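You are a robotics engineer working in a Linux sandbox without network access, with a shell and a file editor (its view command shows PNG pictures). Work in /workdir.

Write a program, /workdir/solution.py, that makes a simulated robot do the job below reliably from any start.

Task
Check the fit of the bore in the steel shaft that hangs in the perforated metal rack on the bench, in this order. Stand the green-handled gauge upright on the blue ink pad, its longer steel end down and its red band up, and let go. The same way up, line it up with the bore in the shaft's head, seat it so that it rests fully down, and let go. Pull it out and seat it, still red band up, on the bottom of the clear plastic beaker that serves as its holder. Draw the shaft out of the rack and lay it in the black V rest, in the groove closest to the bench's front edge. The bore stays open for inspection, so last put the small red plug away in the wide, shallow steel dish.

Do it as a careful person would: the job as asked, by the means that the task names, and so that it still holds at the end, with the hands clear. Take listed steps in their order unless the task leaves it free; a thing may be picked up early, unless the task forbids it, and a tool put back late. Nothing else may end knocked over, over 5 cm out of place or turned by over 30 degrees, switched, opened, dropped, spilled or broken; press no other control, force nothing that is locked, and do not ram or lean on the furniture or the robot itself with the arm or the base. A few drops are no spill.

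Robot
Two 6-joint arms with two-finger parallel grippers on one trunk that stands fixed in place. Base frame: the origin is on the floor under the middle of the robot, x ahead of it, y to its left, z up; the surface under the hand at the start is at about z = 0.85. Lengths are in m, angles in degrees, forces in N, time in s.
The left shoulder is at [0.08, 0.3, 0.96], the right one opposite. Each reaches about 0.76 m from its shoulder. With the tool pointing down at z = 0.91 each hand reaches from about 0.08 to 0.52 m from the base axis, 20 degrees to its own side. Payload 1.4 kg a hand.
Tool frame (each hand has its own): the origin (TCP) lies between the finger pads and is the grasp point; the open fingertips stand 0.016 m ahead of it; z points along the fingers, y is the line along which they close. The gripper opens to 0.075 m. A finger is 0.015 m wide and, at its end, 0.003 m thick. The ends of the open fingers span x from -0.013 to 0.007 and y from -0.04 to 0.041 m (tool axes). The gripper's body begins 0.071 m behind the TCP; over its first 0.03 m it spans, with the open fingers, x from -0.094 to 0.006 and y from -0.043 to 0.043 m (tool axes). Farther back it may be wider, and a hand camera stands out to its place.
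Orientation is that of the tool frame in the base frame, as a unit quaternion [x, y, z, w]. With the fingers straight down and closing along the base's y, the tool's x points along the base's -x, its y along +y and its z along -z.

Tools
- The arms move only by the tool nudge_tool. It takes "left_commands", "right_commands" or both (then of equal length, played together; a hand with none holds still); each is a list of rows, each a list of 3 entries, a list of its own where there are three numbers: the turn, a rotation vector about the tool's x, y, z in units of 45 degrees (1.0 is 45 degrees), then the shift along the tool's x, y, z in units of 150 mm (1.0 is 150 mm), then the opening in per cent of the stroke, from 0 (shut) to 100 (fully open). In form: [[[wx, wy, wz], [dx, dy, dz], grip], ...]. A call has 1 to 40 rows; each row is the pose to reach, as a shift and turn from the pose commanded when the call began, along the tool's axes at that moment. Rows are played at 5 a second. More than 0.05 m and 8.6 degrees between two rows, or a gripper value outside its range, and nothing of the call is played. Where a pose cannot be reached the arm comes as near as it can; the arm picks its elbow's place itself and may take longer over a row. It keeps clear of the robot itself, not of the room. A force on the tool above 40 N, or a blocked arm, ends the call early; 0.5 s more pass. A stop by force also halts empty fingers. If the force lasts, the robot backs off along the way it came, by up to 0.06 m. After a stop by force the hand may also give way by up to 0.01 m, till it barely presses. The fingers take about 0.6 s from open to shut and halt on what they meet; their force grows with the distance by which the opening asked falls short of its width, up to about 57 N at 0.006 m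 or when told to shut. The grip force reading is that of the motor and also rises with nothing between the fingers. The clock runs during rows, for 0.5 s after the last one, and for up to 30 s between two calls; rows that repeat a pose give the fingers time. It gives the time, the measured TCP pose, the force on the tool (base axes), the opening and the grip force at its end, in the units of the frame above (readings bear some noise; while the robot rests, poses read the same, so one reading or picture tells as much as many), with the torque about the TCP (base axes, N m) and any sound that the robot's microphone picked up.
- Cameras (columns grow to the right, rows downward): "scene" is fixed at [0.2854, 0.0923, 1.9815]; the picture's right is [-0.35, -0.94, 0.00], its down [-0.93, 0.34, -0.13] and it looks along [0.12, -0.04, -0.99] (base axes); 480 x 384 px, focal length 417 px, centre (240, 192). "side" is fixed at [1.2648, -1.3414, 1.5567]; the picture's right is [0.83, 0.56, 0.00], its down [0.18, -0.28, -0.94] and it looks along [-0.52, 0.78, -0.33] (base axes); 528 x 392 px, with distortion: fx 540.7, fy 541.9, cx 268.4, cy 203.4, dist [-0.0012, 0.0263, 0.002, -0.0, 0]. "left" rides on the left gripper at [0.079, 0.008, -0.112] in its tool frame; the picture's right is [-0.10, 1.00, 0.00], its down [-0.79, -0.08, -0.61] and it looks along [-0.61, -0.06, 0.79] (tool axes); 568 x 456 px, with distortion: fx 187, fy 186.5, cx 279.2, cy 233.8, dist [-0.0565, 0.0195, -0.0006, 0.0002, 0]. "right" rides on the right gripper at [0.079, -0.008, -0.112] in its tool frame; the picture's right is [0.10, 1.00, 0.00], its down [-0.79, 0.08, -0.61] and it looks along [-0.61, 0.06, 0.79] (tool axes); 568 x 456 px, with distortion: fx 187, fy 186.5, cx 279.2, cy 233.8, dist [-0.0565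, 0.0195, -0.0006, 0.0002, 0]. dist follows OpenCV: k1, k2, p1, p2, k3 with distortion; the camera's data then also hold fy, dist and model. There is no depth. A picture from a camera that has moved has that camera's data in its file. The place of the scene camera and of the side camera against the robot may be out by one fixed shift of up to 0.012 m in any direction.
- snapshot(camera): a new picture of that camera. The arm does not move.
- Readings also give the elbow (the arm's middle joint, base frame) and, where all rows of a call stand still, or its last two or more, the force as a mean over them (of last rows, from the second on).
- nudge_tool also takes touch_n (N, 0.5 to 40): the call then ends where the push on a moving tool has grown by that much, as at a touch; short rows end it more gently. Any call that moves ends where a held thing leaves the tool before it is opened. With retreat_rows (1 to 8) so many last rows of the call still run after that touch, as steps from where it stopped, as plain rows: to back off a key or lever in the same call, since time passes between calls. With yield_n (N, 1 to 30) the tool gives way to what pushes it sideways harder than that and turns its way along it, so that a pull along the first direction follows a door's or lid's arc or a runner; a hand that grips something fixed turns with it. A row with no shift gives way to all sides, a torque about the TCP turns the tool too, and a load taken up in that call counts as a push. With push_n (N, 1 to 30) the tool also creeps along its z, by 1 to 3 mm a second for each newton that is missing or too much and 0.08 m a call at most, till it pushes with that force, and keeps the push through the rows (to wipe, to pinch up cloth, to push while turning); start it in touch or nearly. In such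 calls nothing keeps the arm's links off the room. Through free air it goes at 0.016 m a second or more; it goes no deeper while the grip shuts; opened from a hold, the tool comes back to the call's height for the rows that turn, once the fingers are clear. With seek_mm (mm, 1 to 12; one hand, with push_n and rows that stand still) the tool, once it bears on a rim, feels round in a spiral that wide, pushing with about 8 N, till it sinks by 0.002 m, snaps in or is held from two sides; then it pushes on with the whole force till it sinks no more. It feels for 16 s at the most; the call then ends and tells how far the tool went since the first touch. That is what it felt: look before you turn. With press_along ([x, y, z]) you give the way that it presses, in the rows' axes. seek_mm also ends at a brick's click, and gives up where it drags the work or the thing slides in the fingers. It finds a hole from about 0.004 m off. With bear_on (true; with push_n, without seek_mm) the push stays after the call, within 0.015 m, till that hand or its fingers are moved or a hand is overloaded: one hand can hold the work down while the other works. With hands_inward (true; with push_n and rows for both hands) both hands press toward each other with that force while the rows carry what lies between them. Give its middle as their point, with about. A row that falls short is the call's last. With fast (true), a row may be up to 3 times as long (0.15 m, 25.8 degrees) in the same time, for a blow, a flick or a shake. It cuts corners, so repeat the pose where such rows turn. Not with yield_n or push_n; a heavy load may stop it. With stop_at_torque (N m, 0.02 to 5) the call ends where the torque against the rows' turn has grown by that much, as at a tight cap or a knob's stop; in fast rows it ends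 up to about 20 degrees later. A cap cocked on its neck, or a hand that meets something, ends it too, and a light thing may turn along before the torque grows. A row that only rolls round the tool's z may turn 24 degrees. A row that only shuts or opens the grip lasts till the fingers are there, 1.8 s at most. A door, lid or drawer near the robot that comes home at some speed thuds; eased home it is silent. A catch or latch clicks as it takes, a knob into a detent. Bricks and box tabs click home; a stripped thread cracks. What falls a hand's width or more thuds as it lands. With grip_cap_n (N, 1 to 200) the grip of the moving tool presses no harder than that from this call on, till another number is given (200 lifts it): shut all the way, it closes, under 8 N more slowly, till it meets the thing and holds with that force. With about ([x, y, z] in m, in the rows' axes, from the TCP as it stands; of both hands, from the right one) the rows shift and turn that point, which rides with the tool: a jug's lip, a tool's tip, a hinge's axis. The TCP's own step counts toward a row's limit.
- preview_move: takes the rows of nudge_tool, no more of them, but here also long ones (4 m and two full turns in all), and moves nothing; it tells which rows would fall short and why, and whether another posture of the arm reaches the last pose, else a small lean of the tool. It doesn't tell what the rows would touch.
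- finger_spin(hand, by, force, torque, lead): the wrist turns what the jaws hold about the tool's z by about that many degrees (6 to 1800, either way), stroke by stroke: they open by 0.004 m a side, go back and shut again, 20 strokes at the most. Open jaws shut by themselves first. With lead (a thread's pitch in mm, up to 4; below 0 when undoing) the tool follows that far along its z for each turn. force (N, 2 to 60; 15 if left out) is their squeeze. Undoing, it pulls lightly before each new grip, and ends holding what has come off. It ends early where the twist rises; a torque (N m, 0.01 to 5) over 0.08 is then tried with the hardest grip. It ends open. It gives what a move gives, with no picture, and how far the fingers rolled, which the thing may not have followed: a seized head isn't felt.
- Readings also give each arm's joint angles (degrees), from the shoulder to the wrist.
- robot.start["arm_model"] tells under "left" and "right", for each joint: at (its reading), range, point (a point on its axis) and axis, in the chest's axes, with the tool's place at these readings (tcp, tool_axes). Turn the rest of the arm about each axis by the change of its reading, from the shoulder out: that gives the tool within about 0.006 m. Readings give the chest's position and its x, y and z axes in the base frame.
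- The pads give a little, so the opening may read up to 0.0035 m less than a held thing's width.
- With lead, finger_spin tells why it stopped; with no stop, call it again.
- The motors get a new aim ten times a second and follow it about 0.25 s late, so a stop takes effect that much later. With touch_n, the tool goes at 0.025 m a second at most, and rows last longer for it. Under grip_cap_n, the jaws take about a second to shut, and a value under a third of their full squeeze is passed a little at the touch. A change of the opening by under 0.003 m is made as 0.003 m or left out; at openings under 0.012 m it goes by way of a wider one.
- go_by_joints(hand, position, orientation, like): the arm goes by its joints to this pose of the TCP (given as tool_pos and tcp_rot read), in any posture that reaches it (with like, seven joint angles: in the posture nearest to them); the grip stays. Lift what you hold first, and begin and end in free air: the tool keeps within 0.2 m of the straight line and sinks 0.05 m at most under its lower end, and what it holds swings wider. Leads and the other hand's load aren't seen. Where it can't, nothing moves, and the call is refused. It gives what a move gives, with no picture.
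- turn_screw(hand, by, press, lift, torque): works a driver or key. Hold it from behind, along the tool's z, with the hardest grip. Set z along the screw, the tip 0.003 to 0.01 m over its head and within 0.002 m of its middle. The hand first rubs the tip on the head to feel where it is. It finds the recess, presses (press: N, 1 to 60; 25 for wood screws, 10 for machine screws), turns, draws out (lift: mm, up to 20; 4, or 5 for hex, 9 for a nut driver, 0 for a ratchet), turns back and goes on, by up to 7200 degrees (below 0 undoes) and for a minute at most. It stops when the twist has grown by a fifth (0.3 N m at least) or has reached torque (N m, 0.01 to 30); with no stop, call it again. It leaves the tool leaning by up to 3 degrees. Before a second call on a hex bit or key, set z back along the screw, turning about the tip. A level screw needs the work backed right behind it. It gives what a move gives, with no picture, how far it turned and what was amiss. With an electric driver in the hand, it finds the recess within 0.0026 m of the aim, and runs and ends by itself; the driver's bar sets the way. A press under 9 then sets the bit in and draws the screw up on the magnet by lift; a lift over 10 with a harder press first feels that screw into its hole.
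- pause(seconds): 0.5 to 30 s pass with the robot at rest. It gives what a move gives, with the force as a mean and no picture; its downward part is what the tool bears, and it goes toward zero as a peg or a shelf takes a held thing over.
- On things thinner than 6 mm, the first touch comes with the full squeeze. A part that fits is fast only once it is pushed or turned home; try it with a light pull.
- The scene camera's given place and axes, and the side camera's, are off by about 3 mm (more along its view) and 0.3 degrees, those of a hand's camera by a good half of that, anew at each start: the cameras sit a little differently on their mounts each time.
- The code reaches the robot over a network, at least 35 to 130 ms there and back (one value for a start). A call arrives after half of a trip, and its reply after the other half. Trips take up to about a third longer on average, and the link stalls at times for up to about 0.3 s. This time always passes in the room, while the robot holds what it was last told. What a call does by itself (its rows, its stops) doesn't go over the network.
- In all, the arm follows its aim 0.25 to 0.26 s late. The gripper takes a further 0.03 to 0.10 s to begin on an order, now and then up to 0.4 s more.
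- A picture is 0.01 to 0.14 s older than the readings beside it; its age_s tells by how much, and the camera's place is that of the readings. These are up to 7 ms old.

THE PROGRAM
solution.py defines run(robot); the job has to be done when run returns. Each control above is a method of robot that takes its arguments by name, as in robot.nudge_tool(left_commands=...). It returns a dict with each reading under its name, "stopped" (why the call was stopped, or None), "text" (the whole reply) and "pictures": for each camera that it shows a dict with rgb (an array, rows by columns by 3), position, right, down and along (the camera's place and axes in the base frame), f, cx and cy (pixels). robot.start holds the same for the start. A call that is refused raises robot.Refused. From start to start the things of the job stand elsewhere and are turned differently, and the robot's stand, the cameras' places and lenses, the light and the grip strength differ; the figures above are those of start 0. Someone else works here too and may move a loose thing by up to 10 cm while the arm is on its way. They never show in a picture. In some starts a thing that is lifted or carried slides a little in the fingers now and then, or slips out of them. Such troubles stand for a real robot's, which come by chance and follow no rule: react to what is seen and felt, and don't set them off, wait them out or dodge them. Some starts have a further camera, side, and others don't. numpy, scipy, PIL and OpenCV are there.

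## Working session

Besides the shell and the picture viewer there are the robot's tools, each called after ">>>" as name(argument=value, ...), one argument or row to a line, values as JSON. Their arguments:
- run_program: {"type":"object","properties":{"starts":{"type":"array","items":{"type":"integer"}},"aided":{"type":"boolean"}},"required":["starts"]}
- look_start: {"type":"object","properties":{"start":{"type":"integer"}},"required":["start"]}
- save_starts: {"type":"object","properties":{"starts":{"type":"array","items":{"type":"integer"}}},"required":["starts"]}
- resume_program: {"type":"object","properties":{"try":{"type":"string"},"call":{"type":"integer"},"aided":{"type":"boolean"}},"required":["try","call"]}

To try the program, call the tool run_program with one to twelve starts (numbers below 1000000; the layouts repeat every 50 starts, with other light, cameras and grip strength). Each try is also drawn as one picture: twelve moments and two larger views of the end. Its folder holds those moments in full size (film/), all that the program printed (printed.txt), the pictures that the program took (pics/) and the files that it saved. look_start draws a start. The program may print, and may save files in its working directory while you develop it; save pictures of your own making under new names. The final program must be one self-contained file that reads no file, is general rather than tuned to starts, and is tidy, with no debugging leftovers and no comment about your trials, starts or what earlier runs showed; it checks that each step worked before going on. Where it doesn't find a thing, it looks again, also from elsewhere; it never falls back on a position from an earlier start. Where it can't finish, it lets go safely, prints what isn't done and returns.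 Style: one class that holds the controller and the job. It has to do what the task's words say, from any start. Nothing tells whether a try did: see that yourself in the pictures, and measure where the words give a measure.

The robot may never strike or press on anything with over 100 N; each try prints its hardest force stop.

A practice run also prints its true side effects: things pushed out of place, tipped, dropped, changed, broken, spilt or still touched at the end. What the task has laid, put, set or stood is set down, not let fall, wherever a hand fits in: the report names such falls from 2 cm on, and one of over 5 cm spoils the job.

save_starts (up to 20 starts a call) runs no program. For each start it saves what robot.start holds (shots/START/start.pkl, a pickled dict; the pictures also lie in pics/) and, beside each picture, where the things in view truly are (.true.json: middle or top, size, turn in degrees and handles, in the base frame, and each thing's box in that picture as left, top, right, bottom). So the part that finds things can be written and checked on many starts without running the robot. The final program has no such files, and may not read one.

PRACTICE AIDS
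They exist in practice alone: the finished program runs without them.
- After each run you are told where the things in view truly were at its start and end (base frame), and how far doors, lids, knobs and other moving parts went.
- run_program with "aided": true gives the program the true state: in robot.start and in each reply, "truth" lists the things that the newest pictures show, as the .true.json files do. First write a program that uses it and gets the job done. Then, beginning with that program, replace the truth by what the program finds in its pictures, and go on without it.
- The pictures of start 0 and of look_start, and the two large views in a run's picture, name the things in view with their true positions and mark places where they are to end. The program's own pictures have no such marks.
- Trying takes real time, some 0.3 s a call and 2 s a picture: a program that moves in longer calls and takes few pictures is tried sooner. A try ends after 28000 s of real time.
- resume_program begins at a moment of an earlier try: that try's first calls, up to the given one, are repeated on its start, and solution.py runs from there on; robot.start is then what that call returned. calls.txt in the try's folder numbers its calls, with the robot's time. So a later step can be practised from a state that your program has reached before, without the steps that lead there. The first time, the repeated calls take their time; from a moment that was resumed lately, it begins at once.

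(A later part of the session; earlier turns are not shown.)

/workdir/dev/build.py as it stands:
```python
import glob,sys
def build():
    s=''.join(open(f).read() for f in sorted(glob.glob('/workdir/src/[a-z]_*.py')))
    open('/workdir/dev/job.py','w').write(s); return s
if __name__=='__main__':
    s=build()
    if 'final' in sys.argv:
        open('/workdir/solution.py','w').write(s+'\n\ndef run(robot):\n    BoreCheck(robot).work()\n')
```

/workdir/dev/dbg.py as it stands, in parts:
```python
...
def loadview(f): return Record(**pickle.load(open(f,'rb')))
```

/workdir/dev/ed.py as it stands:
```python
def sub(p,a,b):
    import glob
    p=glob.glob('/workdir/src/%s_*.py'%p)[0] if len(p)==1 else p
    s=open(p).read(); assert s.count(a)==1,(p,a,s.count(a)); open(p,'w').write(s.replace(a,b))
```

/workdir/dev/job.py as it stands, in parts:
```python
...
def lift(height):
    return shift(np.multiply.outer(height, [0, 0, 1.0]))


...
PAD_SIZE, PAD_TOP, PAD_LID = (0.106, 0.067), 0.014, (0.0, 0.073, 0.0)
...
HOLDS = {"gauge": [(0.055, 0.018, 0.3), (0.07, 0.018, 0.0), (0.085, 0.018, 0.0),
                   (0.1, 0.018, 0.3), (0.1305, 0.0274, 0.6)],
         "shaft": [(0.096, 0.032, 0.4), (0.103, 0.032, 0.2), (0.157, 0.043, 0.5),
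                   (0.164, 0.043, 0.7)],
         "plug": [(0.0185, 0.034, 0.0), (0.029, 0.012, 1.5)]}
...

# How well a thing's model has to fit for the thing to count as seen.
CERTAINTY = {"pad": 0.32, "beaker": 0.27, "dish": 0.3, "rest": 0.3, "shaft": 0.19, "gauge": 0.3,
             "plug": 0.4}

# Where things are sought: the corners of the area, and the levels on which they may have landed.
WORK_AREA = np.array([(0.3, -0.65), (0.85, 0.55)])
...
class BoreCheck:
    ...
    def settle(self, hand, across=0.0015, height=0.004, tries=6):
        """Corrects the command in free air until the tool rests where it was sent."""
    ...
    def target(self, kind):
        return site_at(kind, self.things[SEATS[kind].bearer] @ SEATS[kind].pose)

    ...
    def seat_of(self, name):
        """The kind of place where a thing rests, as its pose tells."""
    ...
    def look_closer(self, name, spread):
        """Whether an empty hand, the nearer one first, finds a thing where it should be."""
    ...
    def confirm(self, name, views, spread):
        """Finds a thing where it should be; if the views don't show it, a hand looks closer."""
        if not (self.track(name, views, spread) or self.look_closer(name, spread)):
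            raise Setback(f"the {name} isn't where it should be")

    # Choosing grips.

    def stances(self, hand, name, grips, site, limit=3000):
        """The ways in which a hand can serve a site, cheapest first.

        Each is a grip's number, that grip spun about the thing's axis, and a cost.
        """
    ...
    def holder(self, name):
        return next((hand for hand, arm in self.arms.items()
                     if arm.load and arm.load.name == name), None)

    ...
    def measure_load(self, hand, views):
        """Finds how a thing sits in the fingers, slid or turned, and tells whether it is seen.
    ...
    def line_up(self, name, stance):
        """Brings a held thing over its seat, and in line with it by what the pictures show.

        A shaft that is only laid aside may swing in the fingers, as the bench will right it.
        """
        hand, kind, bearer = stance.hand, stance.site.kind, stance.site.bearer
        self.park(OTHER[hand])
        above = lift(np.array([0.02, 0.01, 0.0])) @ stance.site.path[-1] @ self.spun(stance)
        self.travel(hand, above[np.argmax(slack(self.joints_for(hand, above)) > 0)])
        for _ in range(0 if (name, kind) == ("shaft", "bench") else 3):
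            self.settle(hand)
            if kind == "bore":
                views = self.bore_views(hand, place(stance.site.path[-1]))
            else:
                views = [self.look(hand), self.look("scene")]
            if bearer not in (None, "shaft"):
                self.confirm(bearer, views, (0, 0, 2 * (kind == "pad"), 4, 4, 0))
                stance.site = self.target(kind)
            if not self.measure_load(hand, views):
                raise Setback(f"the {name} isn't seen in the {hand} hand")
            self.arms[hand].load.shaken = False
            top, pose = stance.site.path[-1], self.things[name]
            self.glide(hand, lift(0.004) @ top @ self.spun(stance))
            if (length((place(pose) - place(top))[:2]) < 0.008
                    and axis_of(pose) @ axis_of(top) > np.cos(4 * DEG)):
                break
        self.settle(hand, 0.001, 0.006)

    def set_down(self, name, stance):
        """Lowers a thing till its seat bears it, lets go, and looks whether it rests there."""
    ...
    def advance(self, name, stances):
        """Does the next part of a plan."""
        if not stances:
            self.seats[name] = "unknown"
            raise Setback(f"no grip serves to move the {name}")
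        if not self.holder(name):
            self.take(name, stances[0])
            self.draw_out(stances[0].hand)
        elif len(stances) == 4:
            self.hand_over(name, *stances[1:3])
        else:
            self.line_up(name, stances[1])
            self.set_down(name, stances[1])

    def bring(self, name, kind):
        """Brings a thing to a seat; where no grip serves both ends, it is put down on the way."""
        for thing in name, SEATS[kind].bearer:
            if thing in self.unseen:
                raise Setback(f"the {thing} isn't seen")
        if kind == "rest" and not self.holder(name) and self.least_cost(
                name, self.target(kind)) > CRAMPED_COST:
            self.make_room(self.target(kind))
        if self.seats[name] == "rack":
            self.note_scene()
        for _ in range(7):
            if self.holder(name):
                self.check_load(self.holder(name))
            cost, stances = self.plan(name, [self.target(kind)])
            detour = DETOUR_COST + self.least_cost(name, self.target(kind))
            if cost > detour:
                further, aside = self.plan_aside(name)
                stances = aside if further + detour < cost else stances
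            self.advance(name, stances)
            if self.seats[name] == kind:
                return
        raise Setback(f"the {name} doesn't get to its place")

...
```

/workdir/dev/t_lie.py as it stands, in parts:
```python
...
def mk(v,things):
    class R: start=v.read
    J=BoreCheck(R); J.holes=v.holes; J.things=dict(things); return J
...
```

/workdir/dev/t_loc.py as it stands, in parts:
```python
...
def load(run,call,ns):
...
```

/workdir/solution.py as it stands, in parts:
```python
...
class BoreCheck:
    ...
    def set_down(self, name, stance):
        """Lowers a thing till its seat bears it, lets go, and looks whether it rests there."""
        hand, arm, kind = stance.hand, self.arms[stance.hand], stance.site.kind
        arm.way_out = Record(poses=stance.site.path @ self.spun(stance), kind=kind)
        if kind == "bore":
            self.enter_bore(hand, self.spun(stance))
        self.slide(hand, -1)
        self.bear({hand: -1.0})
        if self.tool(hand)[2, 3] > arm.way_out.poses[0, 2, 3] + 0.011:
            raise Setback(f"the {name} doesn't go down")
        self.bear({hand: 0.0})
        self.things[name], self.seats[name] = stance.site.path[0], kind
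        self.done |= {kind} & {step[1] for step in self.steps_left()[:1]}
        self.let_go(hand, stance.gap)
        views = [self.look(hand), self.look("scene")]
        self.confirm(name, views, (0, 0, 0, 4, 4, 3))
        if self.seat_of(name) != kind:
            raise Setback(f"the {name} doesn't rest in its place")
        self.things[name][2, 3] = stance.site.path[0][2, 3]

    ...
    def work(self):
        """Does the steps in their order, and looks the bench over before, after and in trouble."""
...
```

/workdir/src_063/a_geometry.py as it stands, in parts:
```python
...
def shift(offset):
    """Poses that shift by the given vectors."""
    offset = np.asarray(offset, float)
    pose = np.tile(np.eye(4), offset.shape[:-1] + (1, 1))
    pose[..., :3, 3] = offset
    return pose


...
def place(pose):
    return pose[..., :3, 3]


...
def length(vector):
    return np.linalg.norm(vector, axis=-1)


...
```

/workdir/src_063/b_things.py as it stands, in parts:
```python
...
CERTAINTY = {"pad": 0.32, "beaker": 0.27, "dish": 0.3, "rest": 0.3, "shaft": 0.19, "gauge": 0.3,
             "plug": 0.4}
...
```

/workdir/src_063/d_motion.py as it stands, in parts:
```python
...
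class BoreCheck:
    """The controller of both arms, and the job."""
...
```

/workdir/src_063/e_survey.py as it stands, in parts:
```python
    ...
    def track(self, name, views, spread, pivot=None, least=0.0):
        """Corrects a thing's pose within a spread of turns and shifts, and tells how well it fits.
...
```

View /workdir/v/a.png

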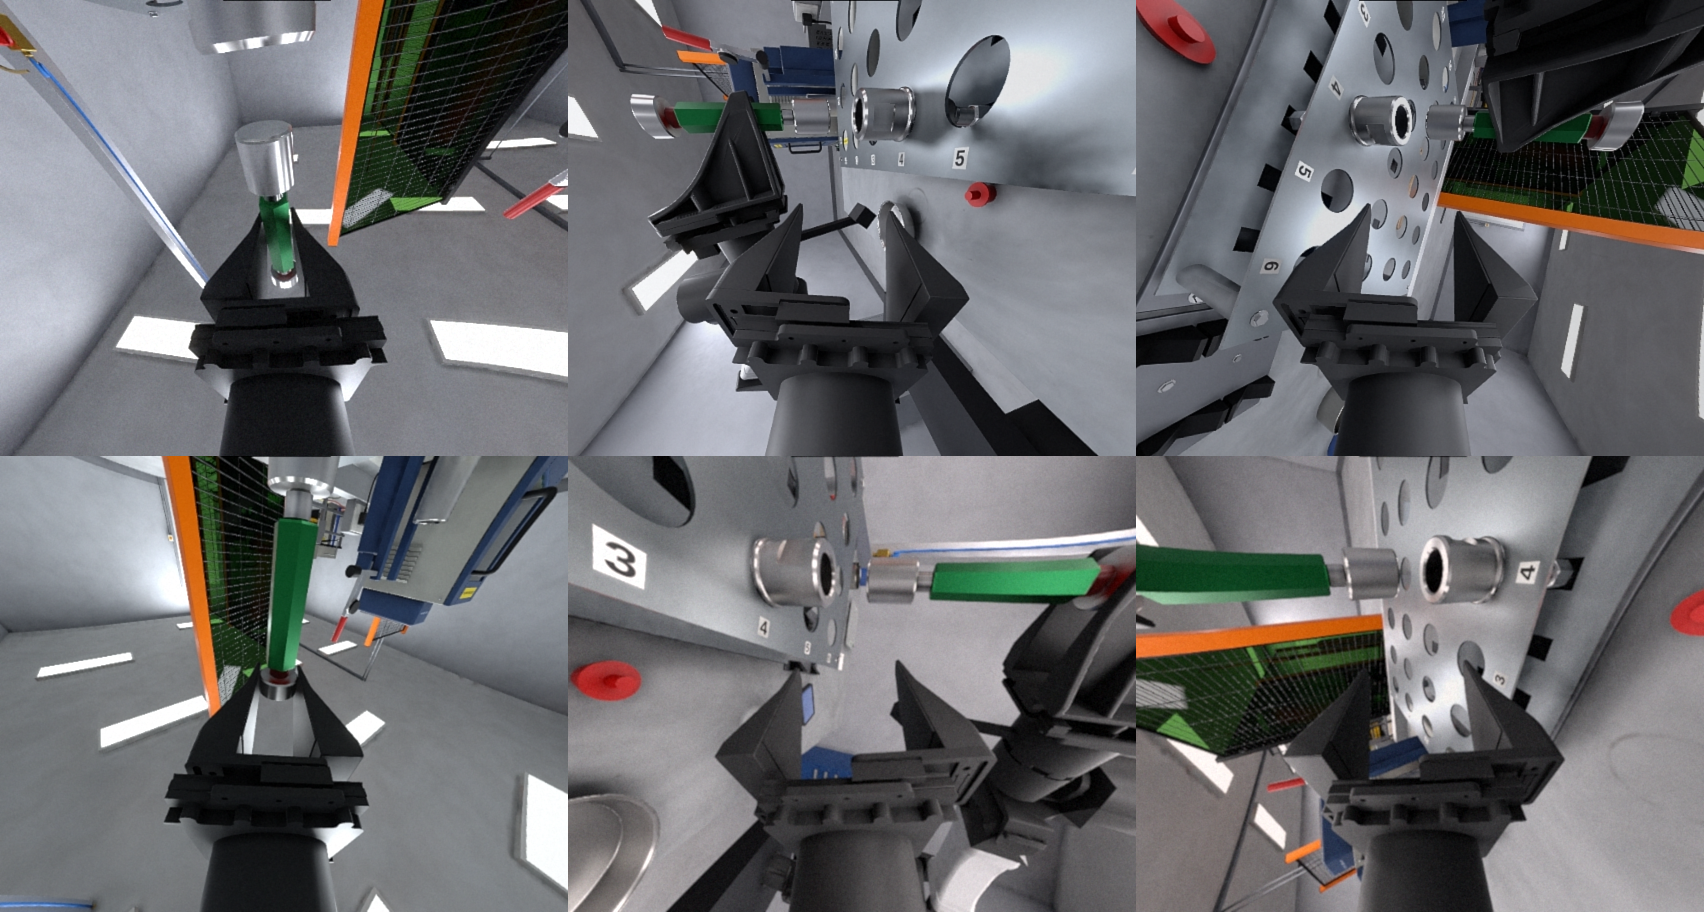

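```bash
cd /workdir/runs; for n in dish beaker pad rest; do echo $n $(ls */t*_$n.pkl 2>/dev/null | wc -l); done; ls -d */t*_dish.pkl | cut -d/ -f1 | sort | uniq -c | awk '{printf "%s:%s ",$2,$1}'; echo; nproc; cat ../dev/t_ml7.py | head -60; cat ../dev/drive_full.py
```

```text
dish 57
beaker 109
pad 73
rest 69
031_start0:1 031_start3:1 032_start20:2 032_start38:1 032_start5:1 032_start7:1 033_start2:1 033_start4:1 033_start47:1 033_start6:1 033_start8:1 033_start9:1 036_start11:1 036_start13:1 036_start14:3 036_start17:1 036_start21:1 037_start1:1 037_start10:1 037_start12:1 037_start15:1 037_start16:2 037_start18:1 037_start19:1 037_start22:1 037_start23:1 037_start24:1 037_start26:1 040_start27:1 040_start28:4 040_start29:1 040_start30:1 040_start31:1 040_start32:1 040_start33:1 040_start34:3 040_start35:1 040_start36:1 040_start37:1 040_start39:1 042_start90:1 045_start90:1 046_start90:1 047_start90:1 050_start107:1 054_start120:1 054_start159:1 059_start159:1 
2
from t_lie import *
import re
def cross_sights(poses,views,prior,ends=(0.0,0.137),sd=8):
    out=[]
    for z in ends:
        A=np.eye(3)/6**2; b=A@place(prior@lift(z))
        for p,v in zip(poses,views):
            x=place(p@lift(z)); d=x-place(v.pose); d/=length(d)
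            W=(np.eye(3)-np.outer(d,d))/0.6**2+np.outer(d,d)/sd**2; A=A+W; b=b+W@x
        out.append(np.linalg.solve(A,b))
    return out
R=[]
for run in sys.argv[1:]:
  for d in sorted(glob.glob('/workdir/runs/%s*'%run)):
    seen=set(); log=open(d+'/log.txt',errors='ignore').read(); b0=None
    for m in re.finditer(r'^ track (gauge) \[([0-9, ]+)\]',log,re.M):
        name=m.group(1); ns=tuple(int(x) for x in m.group(2).split(','))
        if len(ns)<2 or (name,ns) in seen: continue
        seen.add((name,ns)); V=[loadview(glob.glob(d+'/v%03d_*.pkl'%n)[0]) for n in ns]; v=V[-1]
        hands=[h for h,l in V[0].loads.items() if l and l.name==name]
        if not hands or TN[name] not in v.T or 'scene' in [x.camera for x in V]: continue
        h=hands[0]; J=mk(v,v.things); p0=V[0].tools[h]@inverse(v.loads[h].grip); t=v.T[TN[name]]
        V=[x for x in V if J.anchor(x,'shaft')]
        b0=place(J.things['shaft']@lift(0.09))-v.T['steel shaft']['c']; M=J.model_of(name)
        tl=lambda a: np.arccos(np.clip(a[2]/length(a),-1,1))/DEG
        p,q=job.fit(M,V,p0,v.tools[h],np.multiply(LEANED,SPREAD_UNITS))
        if len(V)<3: continue
        P=[job.fit(M,V[1:],p0,v.tools[h],np.multiply(LEANED,SPREAD_UNITS))]; F,T=place(P[0][0]),place(P[0][0]@lift(0.137))
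        r=[tl(axis_of(p))-t['tilt'],*mm(place(p@lift(0.0685))-t['c']-b0)[:2],tl(T-F)-t['tilt'],*mm((F+T)/2-t['c']-b0)[:2]]; R.append(r)
        print(d[14:].replace('_start','.').ljust(7),ns[0],len(V),'T%d | %4.1f %4.1f %4.1f | %4.1f %4.1f %4.1f'%(t['tilt'],*r),'dfoot',mm(F-place(p))[:2],np.round([x[1] for x in P],2))
print(np.sqrt((np.array(R)**2).mean(0)))
import sys,os; sys.path.insert(0,'/workdir/dev')
from dbg import *
import traceback
def run(robot):
    job.ROUNDS=6
    J=Dbg(robot)
    try: J.work()
    except Exception: print(traceback.format_exc())
    print('END real %.0f'%(time.time()-J.t0))
```

```bash
cd /workdir/dev; cat t_lie.py | head -30; cat > t_wide.py <<'EOF'
from t_lie import *
import re,os
name=sys.argv[1]; rng=np.random.default_rng(0); R=[]
for f in sorted(glob.glob('/workdir/runs/0[3-5]*/t*_%s.pkl'%name)):
    d=os.path.dirname(f)
    try:
        _,ns,p0,p1,things=pickle.load(open(f,'rb'))
        V=[loadview(glob.glob(d+'/v%03d_*.pkl'%n)[0]) for n in ns]
    except Exception as e: continue
    if len(V)!=2 or V[1].camera!='scene': continue
    v=V[-1]; J=mk(v,dict(things)); spread=np.array((0,0,2*(name=='pad'),4,4,0.))
    out=[]
    for off in (0,0.015,0.03):
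        a=rng.uniform(0,6.28); J.things[name]=shift([off*np.cos(a),off*np.sin(a),0])@p1
        near=BoreCheck.track(J,name,V,spread); e1=length(place(J.things[name])-place(p1))
        far=BoreCheck.track(J,name,V,spread+(0,0,0,12,12,0),least=max(1.2*near,1.3*CERTAINTY[name])); e2=length(place(J.things[name])-place(p1))
        out+=[near,e1*1e3,far,e2*1e3]
    R.append(out)
    if out[2] or any(out[k]+out[k+2]>0 and out[k+3]>5 for k in (4,8)): print(d[14:],ns,np.round(out,2),flush=True)
R=np.array(R); print(name,len(R))
for k in (0,4,8): print(' narrow: ok',((R[:,k]>0)&(R[:,k+1]<5)).sum(),'wrong',((R[:,k]>0)&(R[:,k+1]>=5)).sum(),'| both: ok',((R[:,k]+R[:,k+2]>0)&(R[:,k+3]<5)).sum(),'wrong',((R[:,k]+R[:,k+2]>0)&(R[:,k+3]>=5)).sum())
EOF
export OMP_NUM_THREADS=1; (timeout 500 python t_wide.py dish > w1.txt 2>&1; timeout 300 python t_wide.py pad > w3.txt 2>&1) & (timeout 500 python t_wide.py beaker > w2.txt 2>&1; timeout 300 python t_wide.py rest > w4.txt 2>&1); wait; tail -n 25 w1.txt w2.txt w3.txt w4.txt
```

```text
from show import *
import glob,itertools
def views(run):
    out=[]
    for f in sorted(glob.glob('/workdir/runs/%s/v*.pkl'%run)):
        out.append(loadview(f))
    return out
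def mk(v,things):
    class R: start=v.read
    J=BoreCheck(R); J.holes=v.holes; J.things=dict(things); return J
def parts(J,v,p):
    eye=place(inverse(p)@v.pose); own=solids_of('shaft',p)
    low,high=J.holes.min(0)-RACK_MARGIN,J.holes.max(0)+RACK_MARGIN
    sc=[box((low[0],low[1],0),high)]
    pts,st=contour(SHAPES['shaft'],eye); fl=np.abs(st[:,2])>0.5*length(st)
    a=np.arctan2(eye[1],eye[0]); lines=[carry(turn('z',a+d*DEG),np.array([(r0,0,b),(r1,0,t)])) for b,t,r0,r1 in SHAPES['shaft'] for d in (-50,-25,0,25,50) if t-b>0.01]
    ip,ist=strokes(lines,0.003)
    ends=(~fl)&((pts[:,2]<0.001)|(pts[:,2]>0.179))
    out=[]
    for P,S,o in (pts[fl],st[fl],own),(pts[ends],st[ends],own),(pts[~fl&~ends],st[~fl&~ends],own),(ip,ist,own):
        t=term_of(v,p,'all',P,S,1,sc+o); out.append((agreement([t],p[None],1,1e-3)[0] if len(t.points) else 0,t.weights.sum()))
    return out
if __name__=='__main__':
  for run in sys.argv[1:]:
    V=views(run); rest=V[-1].things['rest']; seat=rest@SEATS['rest'].pose; rows={0:[],1:[]}
    for v in V:
        if v.holes is None or 'steel shaft' not in v.T: continue
        t=v.T['steel shaft']
        if any(l and l.name=='shaft' for l in v.loads.values()): continue
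        pos=int(t['tilt']>80)
==> w1.txt <==
Traceback (most recent call last):
  File "/workdir/dev/t_wide.py", line 11, in <module>
    v=V[-1]; J=mk(v,dict(things)); spread=np.array((0,0,2*(name=='pad'),4,4,0.))
               ~~^^^^^^^^^^^^^^^^
  File "/workdir/dev/t_lie.py", line 10, in mk
    J=BoreCheck(R); J.holes=v.holes; J.things=dict(things); return J
  File "/workdir/dev/job.py", line 834, in __init__
    self.troubles = Setback, robot.Refused, ValueError, LookupError, cv2.error
                             ^^^^^^^^^^^^^
AttributeError: type object 'R' has no attribute 'Refused'

==> w2.txt <==
Traceback (most recent call last):
  File "/workdir/dev/t_wide.py", line 11, in <module>
    v=V[-1]; J=mk(v,dict(things)); spread=np.array((0,0,2*(name=='pad'),4,4,0.))
               ~~^^^^^^^^^^^^^^^^
  File "/workdir/dev/t_lie.py", line 10, in mk
    J=BoreCheck(R); J.holes=v.holes; J.things=dict(things); return J
  File "/workdir/dev/job.py", line 834, in __init__
    self.troubles = Setback, robot.Refused, ValueError, LookupError, cv2.error
                             ^^^^^^^^^^^^^
AttributeError: type object 'R' has no attribute 'Refused'

==> w3.txt <==
Traceback (most recent call last):
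  File "/workdir/dev/t_wide.py", line 11, in <module>
    v=V[-1]; J=mk(v,dict(things)); spread=np.array((0,0,2*(name=='pad'),4,4,0.))
               ~~^^^^^^^^^^^^^^^^
  File "/workdir/dev/t_lie.py", line 10, in mk
    J=BoreCheck(R); J.holes=v.holes; J.things=dict(things); return J
  File "/workdir/dev/job.py", line 834, in __init__
    self.troubles = Setback, robot.Refused, ValueError, LookupError, cv2.error
                             ^^^^^^^^^^^^^
AttributeError: type object 'R' has no attribute 'Refused'

==> w4.txt <==
Traceback (most recent call last):
  File "/workdir/dev/t_wide.py", line 11, in <module>
    v=V[-1]; J=mk(v,dict(things)); spread=np.array((0,0,2*(name=='pad'),4,4,0.))
               ~~^^^^^^^^^^^^^^^^
  File "/workdir/dev/t_lie.py", line 10, in mk
    J=BoreCheck(R); J.holes=v.holes; J.things=dict(things); return J
  File "/workdir/dev/job.py", line 834, in __init__
    self.troubles = Setback, robot.Refused, ValueError, LookupError, cv2.error
                             ^^^^^^^^^^^^^
AttributeError: type object 'R' has no attribute 'Refused'
```

```bash
cd /workdir/dev; sed -i 's/class R: start=v.read/class R: start=v.read; Refused=RuntimeError/' t_lie.py
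export OMP_NUM_THREADS=1; (timeout 280 python t_wide.py dish > w1.txt 2>&1; timeout 280 python t_wide.py pad > w3.txt 2>&1) & (timeout 280 python t_wide.py beaker > w2.txt 2>&1; timeout 280 python t_wide.py rest > w4.txt 2>&1); wait; tail -n 22 w1.txt w2.txt w3.txt w4.txt
```

```text
==> w1.txt <==
031_start0 [33, 34] [ 0.42  0.01  0.    0.01  0.39  5.46  0.    5.46  0.   30.    0.43  4.79]
031_start3 [35, 36] [ 0.47  0.    0.    0.    0.42  7.24  0.    7.24  0.36 12.61  0.46  1.78]
032_start7 [36, 37] [ 0.37  2.39  0.    2.39  0.38  5.48  0.    5.48  0.   30.    0.   30.  ]
037_start19 [33, 34] [0.42 1.42 0.   1.42 0.39 3.4  0.   3.4  0.38 9.86 0.   9.86]
040_start29 [41, 42] [ 0.41  0.02  0.    0.02  0.41  6.6   0.    6.6   0.33 11.35  0.41  0.01]
040_start30 [33, 34] [0.41 1.   0.   1.   0.43 6.07 0.   6.07 0.42 9.65 0.   9.65]
040_start34 [36, 37] [ 0.    0.    0.46 45.04  0.   15.    0.46 45.11  0.45 44.84  0.   44.84]
040_start34 [43, 44] [ 0.42  0.23  0.    0.23  0.37  5.51  0.    5.51  0.   30.    0.42  0.04]
dish 46
 narrow: ok 45 wrong 0 | both: ok 45 wrong 1
 narrow: ok 39 wrong 6 | both: ok 39 wrong 7
 narrow: ok 1 wrong 9 | both: ok 34 wrong 3

==> w2.txt <==
033_start4 [41, 42] [ 0.37  1.36  0.    1.36  0.3   7.89  0.36  3.02  0.   30.    0.36  5.25]
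033_start47 [23, 24] [ 0.34  0.03  0.    0.03  0.31 21.43  0.   21.43  0.   30.    0.   30.  ]
040_start35 [28, 29] [ 0.3   0.34  0.    0.34  0.28  1.64  0.35 53.85  0.   30.    0.   30.  ]
beaker 59
 narrow: ok 43 wrong 0 | both: ok 43 wrong 0
 narrow: ok 24 wrong 3 | both: ok 28 wrong 2
 narrow: ok 1 wrong 0 | both: ok 22 wrong 1

==> w3.txt <==
031_start3 [9, 10] [ 0.56  0.04  0.    0.04  0.52  5.01  0.    5.01  0.   30.    0.56  0.06]
033_start4 [30, 31] [ 0.6   0.08  0.    0.08  0.51  5.07  0.    5.07  0.   30.    0.6   0.09]
036_start16 [20, 21] [0.44 4.16 0.   4.16 0.43 0.1  0.   0.1  0.36 7.09 0.   7.09]
036_start22 [20, 21] [ 0.55  1.47  0.    1.47  0.49  3.85  0.    3.85  0.   30.    0.51  5.66]
pad 70
 narrow: ok 68 wrong 0 | both: ok 68 wrong 0
 narrow: ok 62 wrong 4 | both: ok 64 wrong 2
 narrow: ok 0 wrong 10 | both: ok 60 wrong 2

==> w4.txt <==
032_start20 [57, 58] [ 0.55  0.12  0.    0.12  0.52  5.33  0.    5.33  0.   30.    0.55  0.11]
032_start38 [29, 30] [ 0.47  0.18  0.    0.18  0.48  5.04  0.    5.04  0.34 27.33  0.47  0.21]
037_start18 [29, 30] [ 0.58  0.1   0.    0.1   0.52 10.81  0.   10.81  0.   30.    0.58  0.08]
037_start23 [26, 27] [ 0.47  0.14  0.    0.14  0.4   5.31  0.    5.31  0.   30.    0.47  0.14]
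037_start26 [32, 33] [ 0.49  0.07  0.    0.07  0.49  0.33  0.    0.33  0.32 30.34  0.51  5.7 ]
040_start28 [52, 53] [ 0.6   0.42  0.    0.42  0.54  5.31  0.    5.31  0.42 28.57  0.6   1.64]
040_start35 [34, 35] [ 0.6   1.11  0.    1.11  0.51 12.43  0.   12.43  0.44 26.37  0.55  9.65]
040_start37 [28, 29] [ 0.52  0.01  0.    0.01  0.52  0.8   0.    0.8   0.38 24.36  0.47  8.76]
042_start90 [30, 31] [ 0.45  0.05  0.    0.05  0.44  3.3   0.    3.3   0.34 19.37  0.   19.37]
rest 57
 narrow: ok 57 wrong 0 | both: ok 57 wrong 0
 narrow: ok 49 wrong 8 | both: ok 51 wrong 6
 narrow: ok 0 wrong 29 | both: ok 53 wrong 4
```

```bash
cd /workdir/dev; cat > e1.py <<'EOF'
from ed import sub
import glob
def where(text):
    return next(f for f in sorted(glob.glob('/workdir/src/[a-z]_*.py')) if text in open(f).read())
def edit(a,b): sub(where(a),a,b)
edit('''# How well a thing's model has to fit for the thing to count as seen.
''','''# How well a thing's model has to fit for the thing to count as seen, and as seen elsewhere.
''')
edit('''             "plug": 0.4}
''','''             "plug": 0.4}
CLEAR_FIT = 0.38
''')
edit('''        """Finds a thing where it should be; if the views don't show it, a hand looks closer."""
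        if not (self.track(name, views, spread) or self.look_closer(name, spread)):
''','''        """Finds a thing where it should be; if the views don't show it, a hand looks closer.

        A thing that bears others is also taken to be farther off, if it fits much better there.
        """
        quality = self.track(name, views, spread)
        if name not in HOLDS:
            quality += self.track(name, views, np.multiply(spread, 4),
                                  least=max(1.2 * quality, CLEAR_FIT))
        if not (quality or self.look_closer(name, spread)):
''')
edit('''        A shaft that is only laid aside may swing in the fingers, as the bench will right it.
        """
        hand, kind, bearer = stance.hand, stance.site.kind, stance.site.bearer
''','''        It tells whether the seat is still where the stance was planned for.  A shaft that is
        only laid aside may swing in the fingers, as the bench will right it.
        """
        hand, kind, bearer = stance.hand, stance.site.kind, stance.site.bearer
        planned = stance.site.path[0]
''')
edit('''                stance.site = self.target(kind)
            if not self.measure_load(hand, views):
''','''                stance.site = self.target(kind)
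                if length(place(stance.site.path[0] - planned)) > 0.018:
                    return False
            if not self.measure_load(hand, views):
''')
edit('''        self.settle(hand, 0.001, 0.006)
''','''        self.settle(hand, 0.001, 0.006)
        return True
''')
edit('''        else:
            self.line_up(name, stances[1])
            self.set_down(name, stances[1])
''','''        elif self.line_up(name, stances[1]):
            self.set_down(name, stances[1])
''')
edit('''        for _ in range(7):
            if self.holder(name):''','''        for _ in range(8):
            if self.holder(name):''')
EOF
python e1.py; python build.py
cat > t_padafter.py <<'EOF'
from t_lie import *
import re,os
rng=np.random.default_rng(0); R=[]
for d in sorted(glob.glob('/workdir/runs/0[3-5]*')):
    if not os.path.exists(d+'/log.txt'): continue
    for f in sorted(glob.glob(d+'/t*_gauge.pkl')):
        try: _,ns,p0,p1,things=pickle.load(open(f,'rb'))
        except Exception: continue
        if len(ns)!=2 or 'pad' not in things or length(place(p0-things['pad']@lift(PAD_TOP)))>1e-4: continue
        V=[loadview(glob.glob(d+'/v%03d_*.pkl'%n)[0]) for n in ns]
        if any(V[-1].loads.values()): continue
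        J=mk(V[-1],dict(things)); J.look_closer=lambda *a: False; p=things['pad']
        q=J.track('pad',V,(0,0,2,4,4,0)); J.things['pad']=p
        try: J.confirm('pad',V,(0,0,2,4,4,0)); ok=1
        except Setback: ok=0
        R.append((q,ok,1e3*length(place(J.things['pad']-p)),J.seat_of('gauge')=='pad'))
R=np.array(R); print(len(R),'q',np.sort(R[:,0])[:8],'ok',R[:,1].sum(),'moved',np.sort(R[:,2])[-8:],'seat',R[:,3].sum())
EOF
export OMP_NUM_THREADS=1; timeout 500 python t_padafter.py; diff <(cat ../src_063/[a-z]_*.py) job.py
```

```text
60 q [0.3504 0.351  0.3636 0.4397 0.4654 0.4701 0.473  0.4738] ok 60.0 moved [4.6267 4.7552 5.1349 5.2069 5.708  5.7232 5.8381 7.1446] seat 60.0
314c314
< # How well a thing's model has to fit for the thing to count as seen.
---
> # How well a thing's model has to fit for the thing to count as seen, and as seen elsewhere.
316a317
> CLEAR_FIT = 0.38
1421,1422c1422,1430
<         """Finds a thing where it should be; if the views don't show it, a hand looks closer."""
<         if not (self.track(name, views, spread) or self.look_closer(name, spread)):
---
>         """Finds a thing where it should be; if the views don't show it, a hand looks closer.
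> 
>         A thing that bears others is also taken to be farther off, if it fits much better there.
>         """
>         quality = self.track(name, views, spread)
>         if name not in HOLDS:
>             quality += self.track(name, views, np.multiply(spread, 4),
>                                   least=max(1.2 * quality, CLEAR_FIT))
>         if not (quality or self.look_closer(name, spread)):
1770c1778,1779
<         A shaft that is only laid aside may swing in the fingers, as the bench will right it.
---
>         It tells whether the seat is still where the stance was planned for.  A shaft that is
>         only laid aside may swing in the fingers, as the bench will right it.
1772a1782
>         planned = stance.site.path[0]
1784a1795,1796
>                 if length(place(stance.site.path[0] - planned)) > 0.018:
>                     return False
1793a1806
>         return True
1850,1851c1863
<         else:
<             self.line_up(name, stances[1])
---
>         elif self.line_up(name, stances[1]):
1864c1876
<         for _ in range(7):
---
>         for _ in range(8):
```

```bash
cd /workdir/dev; cat > e1.py <<'EOF'
from ed import sub
import glob
def where(text):
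    return next(f for f in sorted(glob.glob('/workdir/src/[a-z]_*.py')) if text in open(f).read())
def edit(a,b): sub(where(a),a,b)
edit('''        self.confirm(name, views, (0, 0, 0, 4, 4, 3))
''','''        self.confirm(name, views, (0, 0, 0, 4, 4, 3))
        if kind == "pad":
            self.confirm("pad", views, (0, 0, 2, 4, 4, 0))
''')
EOF
python e1.py; python build.py; cp drive_full.py ../solution.py
```

```text
(no output)
```

>>> run_program(
  starts=[141],
  aided=true,
)

```text
start 141: the program ran to its end; ended at 463 s after 298 calls; force stops 0; side effects: none; picture: runs/064_start141/film.png
truly, at the start (base frame, m): green plug gauge middle [0.447, -0.07, 0.863], turned -90.0 degrees; ink pad top [0.494, -0.383, 0.864], turned 87.0 degrees; shaft bore at A4 top [0.65, -0.018, 0.999], turned -90.0 degrees; beaker top [0.433, -0.219, 0.854], turned 8.0 degrees; steel shaft middle [0.65, -0.018, 0.948], turned -16.0 degrees; black V rest front groove top [0.61, -0.35, 0.868], turned -90.0 degrees; red bore plug middle [0.493, 0.155, 0.867], turned -150.0 degrees; steel parts dish middle [0.46, 0.271, 0.871], turned 89.0 degrees; plastic beaker middle [0.433, -0.219, 0.893], turned 8.0 degrees; ink pad middle [0.458, -0.381, 0.858], turned 87.0 degrees; left bench drawer middle [0.483, 0.42, 0.74], slid to 0.0 (shut 0.0, open 0.34); right bench drawer middle [0.483, -0.479, 0.74], slid to 0.0 (shut 0.0, open 0.34); leak tester start button middle [0.61, 0.478, 0.886], slid to -0.0 (shut 0.0, open 0.004); leak tester power switch middle [0.607, 0.527, 0.879], turned to 0.0 degrees (shut 0.0, open 90.0)
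truly, at the end (base frame, m): green plug gauge middle [0.423, -0.222, 0.922], turned 83.0 degrees; ink pad top [0.494, -0.383, 0.864], turned 87.0 degrees; shaft bore at A4 top [0.61, -0.396, 0.888], turned 180.0 degrees; beaker top [0.433, -0.219, 0.854], turned 8.0 degrees; steel shaft middle [0.609, -0.345, 0.888], turned -179.0 degrees; black V rest front groove top [0.61, -0.35, 0.868], turned -90.0 degrees; red bore plug middle [0.46, 0.273, 0.881], turned -128.0 degrees; steel parts dish middle [0.46, 0.271, 0.871], turned 89.0 degrees; ink pad middle [0.458, -0.381, 0.858], turned 87.0 degrees; leak tester start button middle [0.61, 0.478, 0.886], slid to -0.0 (shut 0.0, open 0.004); laser marker door middle [0.69, 0.709, 1.061], turned to 0.0 degrees (shut 0.0, open 115.0)
truly, parts that move: left bench drawer slides from 0 (shut) to 340 (open) mm: 0 at the start, 0 to 0 on the way, 0 at the end; right bench drawer slides from 0 (shut) to 340 (open) mm: 0 at the start, 0 to 0 on the way, 0 at the end; leak tester start button slides from 0 (shut) to 4 (open) mm: -0 at the start, -0 to -0 on the way, -0 at the end; leak tester power switch turns from 0 (shut) to 90 (open) degrees: 0 at the start, 0 to 0 on the way, 0 at the end; laser marker door turns from 0 (shut) to 115 (open) degrees: 0 at the start, 0 to 0 on the way, 0 at the end; clamp wedge bolt slides from 0 (shut) to 72 (open) mm: 0 at the start, 0 to 0 on the way, 0 at the end; red sealing clamp turns from 0 (shut) to 100 (open) degrees: 100 at the start, 100 to 100 on the way, 100 at the end
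```

```bash
cd /workdir/dev; cat > drive_offset.py <<'EOF'
import sys,os; sys.path.insert(0,'/workdir/dev')
from dbg import *
import traceback
class Off(Dbg):
    shifted=set()
    def line_up(s,name,stance):
        b=stance.site.bearer
        if b in ('pad','beaker','dish') and b not in s.shifted:
            s.shifted.add(b); d={'pad':[-0.02,0.022,0],'beaker':[-0.02,-0.02,0],'dish':[-0.025,-0.02,0]}[b]
            s.things[b]=shift(d)@s.things[b]; stance.site=s.target(stance.site.kind); print('OFFSET',b)
        ok=super().line_up(name,stance); print('LINED',ok); return ok
def run(robot):
    job.ROUNDS=6
    J=Off(robot)
    try: J.work()
    except Exception: print(traceback.format_exc())
    print('END real %.0f'%(time.time()-J.t0))
EOF
cp drive_offset.py ../solution.py
```

```text
(no output)
```

>>> run_program(
  starts=[141,139],
  aided=true,
)

```text
start 141: the program ran to its end; ended at 540 s after 334 calls; force stops 0; side effects: none; picture: runs/065_start141/film.png
truly, at the start (base frame, m): green plug gauge middle [0.447, -0.07, 0.863], turned -90.0 degrees; ink pad top [0.494, -0.383, 0.864], turned 87.0 degrees; shaft bore at A4 top [0.65, -0.018, 0.999], turned -90.0 degrees; beaker top [0.433, -0.219, 0.854], turned 8.0 degrees; steel shaft middle [0.65, -0.018, 0.948], turned -16.0 degrees; black V rest front groove top [0.61, -0.35, 0.868], turned -90.0 degrees; red bore plug middle [0.493, 0.155, 0.867], turned -150.0 degrees; steel parts dish middle [0.46, 0.271, 0.871], turned 89.0 degrees; plastic beaker middle [0.433, -0.219, 0.893], turned 8.0 degrees; ink pad middle [0.458, -0.381, 0.858], turned 87.0 degrees; left bench drawer middle [0.483, 0.42, 0.74], slid to 0.0 (shut 0.0, open 0.34); right bench drawer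 middle [0.483, -0.479, 0.74], slid to 0.0 (shut 0.0, open 0.34); leak tester start button middle [0.61, 0.478, 0.886], slid to -0.0 (shut 0.0, open 0.004); leak tester power switch middle [0.607, 0.527, 0.879], turned to 0.0 degrees (shut 0.0, open 90.0)
truly, at the end (base frame, m): green plug gauge middle [0.427, -0.218, 0.922], turned 90.0 degrees; ink pad top [0.494, -0.383, 0.864], turned 87.0 degrees; shaft bore at A4 top [0.61, -0.397, 0.888], turned 180.0 degrees; beaker top [0.433, -0.219, 0.854], turned 8.0 degrees; steel shaft middle [0.609, -0.346, 0.888], turned -179.0 degrees; black V rest front groove top [0.61, -0.35, 0.868], turned -90.0 degrees; red bore plug middle [0.46, 0.269, 0.881], turned -121.0 degrees; steel parts dish middle [0.46, 0.271, 0.871], turned 89.0 degrees; ink pad middle [0.458, -0.381, 0.858], turned 87.0 degrees; leak tester start button middle [0.61, 0.478, 0.886], slid to -0.0 (shut 0.0, open 0.004); laser marker door middle [0.69, 0.709, 1.061], turned to 0.0 degrees (shut 0.0, open 115.0)
truly, parts that move: left bench drawer slides from 0 (shut) to 340 (open) mm: 0 at the start, 0 to 0 on the way, 0 at the end; right bench drawer slides from 0 (shut) to 340 (open) mm: 0 at the start, 0 to 0 on the way, 0 at the end; leak tester start button slides from 0 (shut) to 4 (open) mm: -0 at the start, -0 to -0 on the way, -0 at the end; leak tester power switch turns from 0 (shut) to 90 (open) degrees: 0 at the start, 0 to 0 on the way, 0 at the end; laser marker door turns from 0 (shut) to 115 (open) degrees: 0 at the start, 0 to 0 on the way, 0 at the end; clamp wedge bolt slides from 0 (shut) to 72 (open) mm: 0 at the start, 0 to 0 on the way, 0 at the end; red sealing clamp turns from 0 (shut) to 100 (open) degrees: 100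 at the start, 100 to 100 on the way, 100 at the end

start 139: the program ran to its end; ended at 570 s after 353 calls; force stops 0; side effects: none; picture: runs/065_start139/film.png
truly, at the start (base frame, m): green plug gauge middle [0.447, 0.08, 0.863], turned -90.0 degrees; ink pad top [0.448, -0.309, 0.864], turned 4.0 degrees; shaft bore at A4 top [0.65, 0.132, 0.999], turned -90.0 degrees; beaker top [0.429, -0.113, 0.854], turned -77.0 degrees; steel shaft middle [0.65, 0.132, 0.948], turned -16.0 degrees; black V rest front groove top [0.61, -0.2, 0.868], turned -90.0 degrees; red bore plug middle [0.559, 0.137, 0.867], turned -117.0 degrees; steel parts dish middle [0.438, 0.344, 0.871], turned 139.0 degrees; ink pad middle [0.446, -0.273, 0.858], turned 4.0 degrees; right bench drawer middle [0.483, -0.329, 0.74], slid to 0.0 (shut 0.0, open 0.34); plastic beaker middle [0.429, -0.113, 0.893], turned -77.0 degrees; left bench drawer middle [0.483, 0.57, 0.74], slid to 0.0 (shut 0.0, open 0.34); route card middle [0.66, -0.55, 0.85], turned -86.0 degrees; leak tester start button middle [0.61, 0.628, 0.886], slid to -0.0 (shut 0.0, open 0.004); leak tester power switch middle [0.607, 0.677, 0.879], turned to 0.0 degrees (shut 0.0, open 90.0)
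truly, at the end (base frame, m): green plug gauge middle [0.426, -0.115, 0.922], turned 158.0 degrees; ink pad top [0.448, -0.309, 0.864], turned 4.0 degrees; shaft bore at A4 top [0.61, -0.25, 0.888], turned -180.0 degrees; beaker top [0.429, -0.113, 0.854], turned -77.0 degrees; steel shaft middle [0.61, -0.199, 0.888], turned -180.0 degrees; black V rest front groove top [0.61, -0.2, 0.868], turned -90.0 degrees; red bore plug middle [0.437, 0.346, 0.881], turned -85.0 degrees; steel parts dish middle [0.438, 0.344, 0.871], turned 139.0 degrees; ink pad middle [0.446, -0.273, 0.858], turned 4.0 degrees
truly, parts that move: right bench drawer slides from 0 (shut) to 340 (open) mm: 0 at the start, 0 to 0 on the way, 0 at the end; left bench drawer slides from 0 (shut) to 340 (open) mm: 0 at the start, 0 to 0 on the way, 0 at the end; leak tester start button slides from 0 (shut) to 4 (open) mm: -0 at the start, -0 to -0 on the way, -0 at the end; leak tester power switch turns from 0 (shut) to 90 (open) degrees: 0 at the start, 0 to 0 on the way, 0 at the end; clamp wedge bolt slides from 0 (shut) to 72 (open) mm: 0 at the start, 0 to 0 on the way, 0 at the end
```

```bash
cd /workdir/runs; for d in 065_start141 065_start139; do echo == $d; grep -E "OFFSET|LINED|PLAN|Setback|track (pad|beaker|dish|rest)|All steps|Not done|Traceback|look_closer" $d/log.txt | cut -c1-170; done
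```

```text
== 065_start141
PLAN gauge pad c4.5 r:bench g 77 l 150 p 60 q5  14 q6  34 | r:pad g 77 l 150 p 30 q5 -61 q6 107 1.5s
PLAN gauge pad c1.9 r:pad g 76 l 150 p 30 q5 -62 q6  92 0.4s
OFFSET pad
 track pad [9, 10] True q 0.36 moved [18.6 -3.4 -0. ] [-0.  0.] err [-0.8 18.5  0. ] tilt 0.0 true None
 track pad [9, 10] True q 0.58 moved [ -0.6 -18.7   0. ] [ 0. -0.] err [-1.5 -0.2  0. ] tilt 0.0 true None
LINED False
PLAN gauge pad c1.2 r:pad g 76 l 150 p 30 q5 -62 q6  93 0.5s
 track pad [11, 12] True q 0.61 moved [ 0.3 -0.1  0. ] [ 0. -0.] err [-1.2 -0.4  0. ] tilt 0.0 true None
LINED True
 track pad [13, 14] True q 0.59 moved [-2.   0.2 -0. ] [-0.  0.] err [-3.1 -0.2  0. ] tilt 0.0 true None
PLAN gauge bore c2.2 r:pad g128 l   0 p  0 q5 -49 q6   5 | r:bore g128 l   0 p -0 q5   1 q6   5 1.0s
PLAN gauge bore c1.0 r:bore g129 l   0 p -0 q5  -9 q6   5 0.5s
LINED True
PLAN gauge beaker c2.7 l:bore g128 l   0 p  0 q5   1 q6  -2 | l:beaker g128 l   0 p -0 q5  63 q6  -2 1.2s
PLAN gauge beaker c1.2 l:beaker g128 l   0 p -0 q5  55 q6  -2 0.6s
OFFSET beaker
 track beaker [22, 23] False q -0.02 moved [0. 0. 0.] [0. 0.] err [-20.7 -17.7   0. ] tilt 0.0 true 0
  > look_closer beaker
 track beaker [24] False q 0.14 moved [0. 0. 0.] [0. 0.] err [-20.7 -17.7   0. ] tilt 0.0 true 0
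Setback: the beaker isn't where it should be.
PLAN gauge beaker c1.1 l:beaker g128 l   0 p -0 q5  55 q6  -2 0.6s
 track beaker [30, 31] False q 0.17 moved [0. 0. 0.] [0. 0.] err [2.2 1.6 0. ] tilt 0.0 true 0
  > look_closer beaker
 track beaker [32] True q 0.42 moved [-3.9  0.1  0. ] [ 0. -0.] err [-1.7  1.7  0. ] tilt 0.0 true 0
LINED True
PLAN shaft rest c9.6 l:rack g160 l  10 p 10 q5   1 q6  -2 | l:air g160 l  10 p 10 q5  32 q6   5 | r:air g 93 l -10 p-10 q5 -36 q6  12 | r:rest g 93 l -10 p 59 q5   4 q6  
PLAN shaft rest c7.4 l:air g160 l  10 p 10 q5  33 q6   5 | r:air g 93 l -10 p-10 q5 -36 q6  12 | r:rest g 93 l -10 p 59 q5   4 q6  87 0.7s
PLAN shaft rest c2.7 r:rest g 92 l -10 p 59 q5   3 q6  87 0.4s
 track rest [40, 41] True q 0.58 moved [ 1.2  1.  -0. ] [-0.  0.] err [-0.4  0.6  0. ] tilt 0.0 true None
LINED True
PLAN plug dish c1.6 l:bench g 21 l  70 p 70 q5   7 q6  22 | l:dish g 21 l  70 p 70 q5  -0 q6  -1 2.8s
PLAN plug dish c0.3 l:dish g 22 l  70 p 70 q5   5 q6  14 1.3s
OFFSET dish
 track dish [45, 46] True q 0.31 moved [0.2 3.2 0. ] [0. 0.] err [-24.7 -15.2   0. ] tilt 0.0 true 0
 track dish [45, 46] True q 0.48 moved [21.7 13.7 -0. ] [-0.  0.] err [-3.  -1.5  0. ] tilt 0.0 true 0
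LINED False
PLAN plug dish c0.3 l:dish g 22 l  70 p 70 q5   2 q6   6 1.3s
 track dish [47, 48] True q 0.47 moved [0.6 0.2 0. ] [-0. -0.] err [-2.4 -1.3  0. ] tilt 0.0 true 0
LINED True
All steps are done.
== 065_start139
PLAN gauge pad c9.7 l:bench g 61 l 160 p 70 q5  -9 q6 -27 | l:air g 61 l 160 p 20 q5  70 q6 -99 | r:air g128 l  40 p 40 q5  -9 q6  -9 | r:pad g128 l  40 p 40 q5  -3 q6  -
Setback: the gauge isn't where it was.
PLAN gauge pad c4.3 r:bench g 77 l 150 p 60 q5   9 q6  10 | r:pad g 77 l 150 p 30 q5 -57 q6  86 1.7s
PLAN gauge pad c1.5 r:pad g 76 l 150 p 30 q5 -57 q6  86 0.6s
OFFSET pad
 track pad [19, 20] False q 0.31 moved [0. 0. 0.] [ 0. -0.] err [-20.2  20.6   0. ] tilt 0.0 true None
 track pad [19, 20] True q 0.56 moved [ 19.2 -21.2   0. ] [0. 0.] err [-1.  -0.5  0. ] tilt 0.0 true None
LINED False
PLAN gauge pad c1.0 r:pad g 76 l 150 p 30 q5 -57 q6  85 0.6s
 track pad [21, 22] True q 0.59 moved [0.7 0.  0. ] [-0. -0.] err [-0.4 -0.5  0. ] tilt 0.0 true None
LINED True
 track pad [23, 24] True q 0.52 moved [-0.8  5.  -0. ] [-0.  0.] err [-1.2  4.5  0. ] tilt 0.0 true None
PLAN gauge bore c7.2 r:pad g128 l  40 p 40 q5  -2 q6  -4 | r:air g128 l  40 p 40 q5   1 q6  -1 | l:air g 52 l   0 p -0 q5  19 q6   1 | l:bore g 52 l   0 p  0 q5  -1 q6   
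PLAN gauge bore c5.7 r:air g127 l  40 p 40 q5   3 q6   0 | l:air g 66 l -10 p-10 q5  34 q6  -6 | l:bore g 66 l -10 p-10 q5 -21 q6   5 1.4s
PLAN gauge bore c0.7 l:bore g 63 l -10 p-10 q5  -1 q6   1 0.5s
LINED True
PLAN gauge beaker c2.0 l:bore g128 l   0 p -0 q5  -1 q6   1 | l:beaker g128 l   0 p  0 q5  27 q6   1 1.1s
PLAN gauge beaker c0.7 l:beaker g127 l   0 p  0 q5  17 q6   1 0.7s
OFFSET beaker
 track beaker [34, 35] False q 0.10 moved [0. 0. 0.] [0. 0.] err [-19.6 -21.6   0. ] tilt 0.0 true 0
 track beaker [34, 35] True q 0.42 moved [17.1 21.  -0. ] [-0.  0.] err [-2.5 -0.5  0. ] tilt 0.0 true 0
LINED False
PLAN gauge beaker c0.6 l:beaker g127 l   0 p  0 q5  17 q6   1 0.8s
 track beaker [36, 37] True q 0.43 moved [ 0.6 -0.3 -0. ] [-0.  0.] err [-2.  -0.8  0. ] tilt 0.0 true 0
LINED True
PLAN shaft rest c9.8 l:rack g160 l  20 p 20 q5  -1 q6   0 | l:air g160 l  20 p 20 q5  33 q6  14 | r:air g100 l -10 p-10 q5 -16 q6   4 | r:rest g100 l -10 p 59 q5  18 q6  
PLAN shaft rest c8.1 l:air g160 l  20 p 20 q5  47 q6  23 | r:air g100 l -10 p-10 q5   2 q6   1 | r:rest g100 l -10 p 59 q5  18 q6  99 0.7s
PLAN shaft rest c2.9 r:rest g 99 l -10 p 58 q5  18 q6 100 0.5s
 track rest [44, 45] True q 0.56 moved [0.9 2.2 0. ] [ 0. -0.] err [-0.   2.1  0. ] tilt 0.0 true None
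LINED True
PLAN plug dish c2.2 l:bench g 19 l  46 p 46 q5 -10 q6 -10 | l:dish g 19 l  46 p 46 q5 -18 q6 -19 2.5s
PLAN plug dish c0.6 l:dish g 20 l  46 p 46 q5 -16 q6 -16 1.0s
OFFSET dish
 track dish [49, 50] False q 0.20 moved [0. 0. 0.] [0. 0.] err [-25.9 -19.7   0. ] tilt 0.0 true 0
 track dish [49, 50] True q 0.45 moved [23.5 21.5  0. ] [-0. -0.] err [-2.4  1.8  0. ] tilt 0.0 true 0
LINED False
PLAN plug dish c0.6 l:dish g 20 l  46 p 46 q5 -18 q6 -19 1.0s
 track dish [51, 52] True q 0.43 moved [ 0.6 -1.1 -0. ] [ 0. -0.] err [-1.7  0.7  0. ] tilt 0.0 true 0
LINED True
All steps are done.
```

```bash
cd /workdir/dev; python build.py final; cp ../solution.py final_066.py; rm -rf ../src_066; cp -r ../src ../src_066; awk 'length>100' ../solution.py | wc -l; python -m py_compile ../solution.py && echo compiled; python -m pyflakes ../solution.py 2>&1 | head -5
```

```text
0
compiled
python3.13: No module named pyflakes
```

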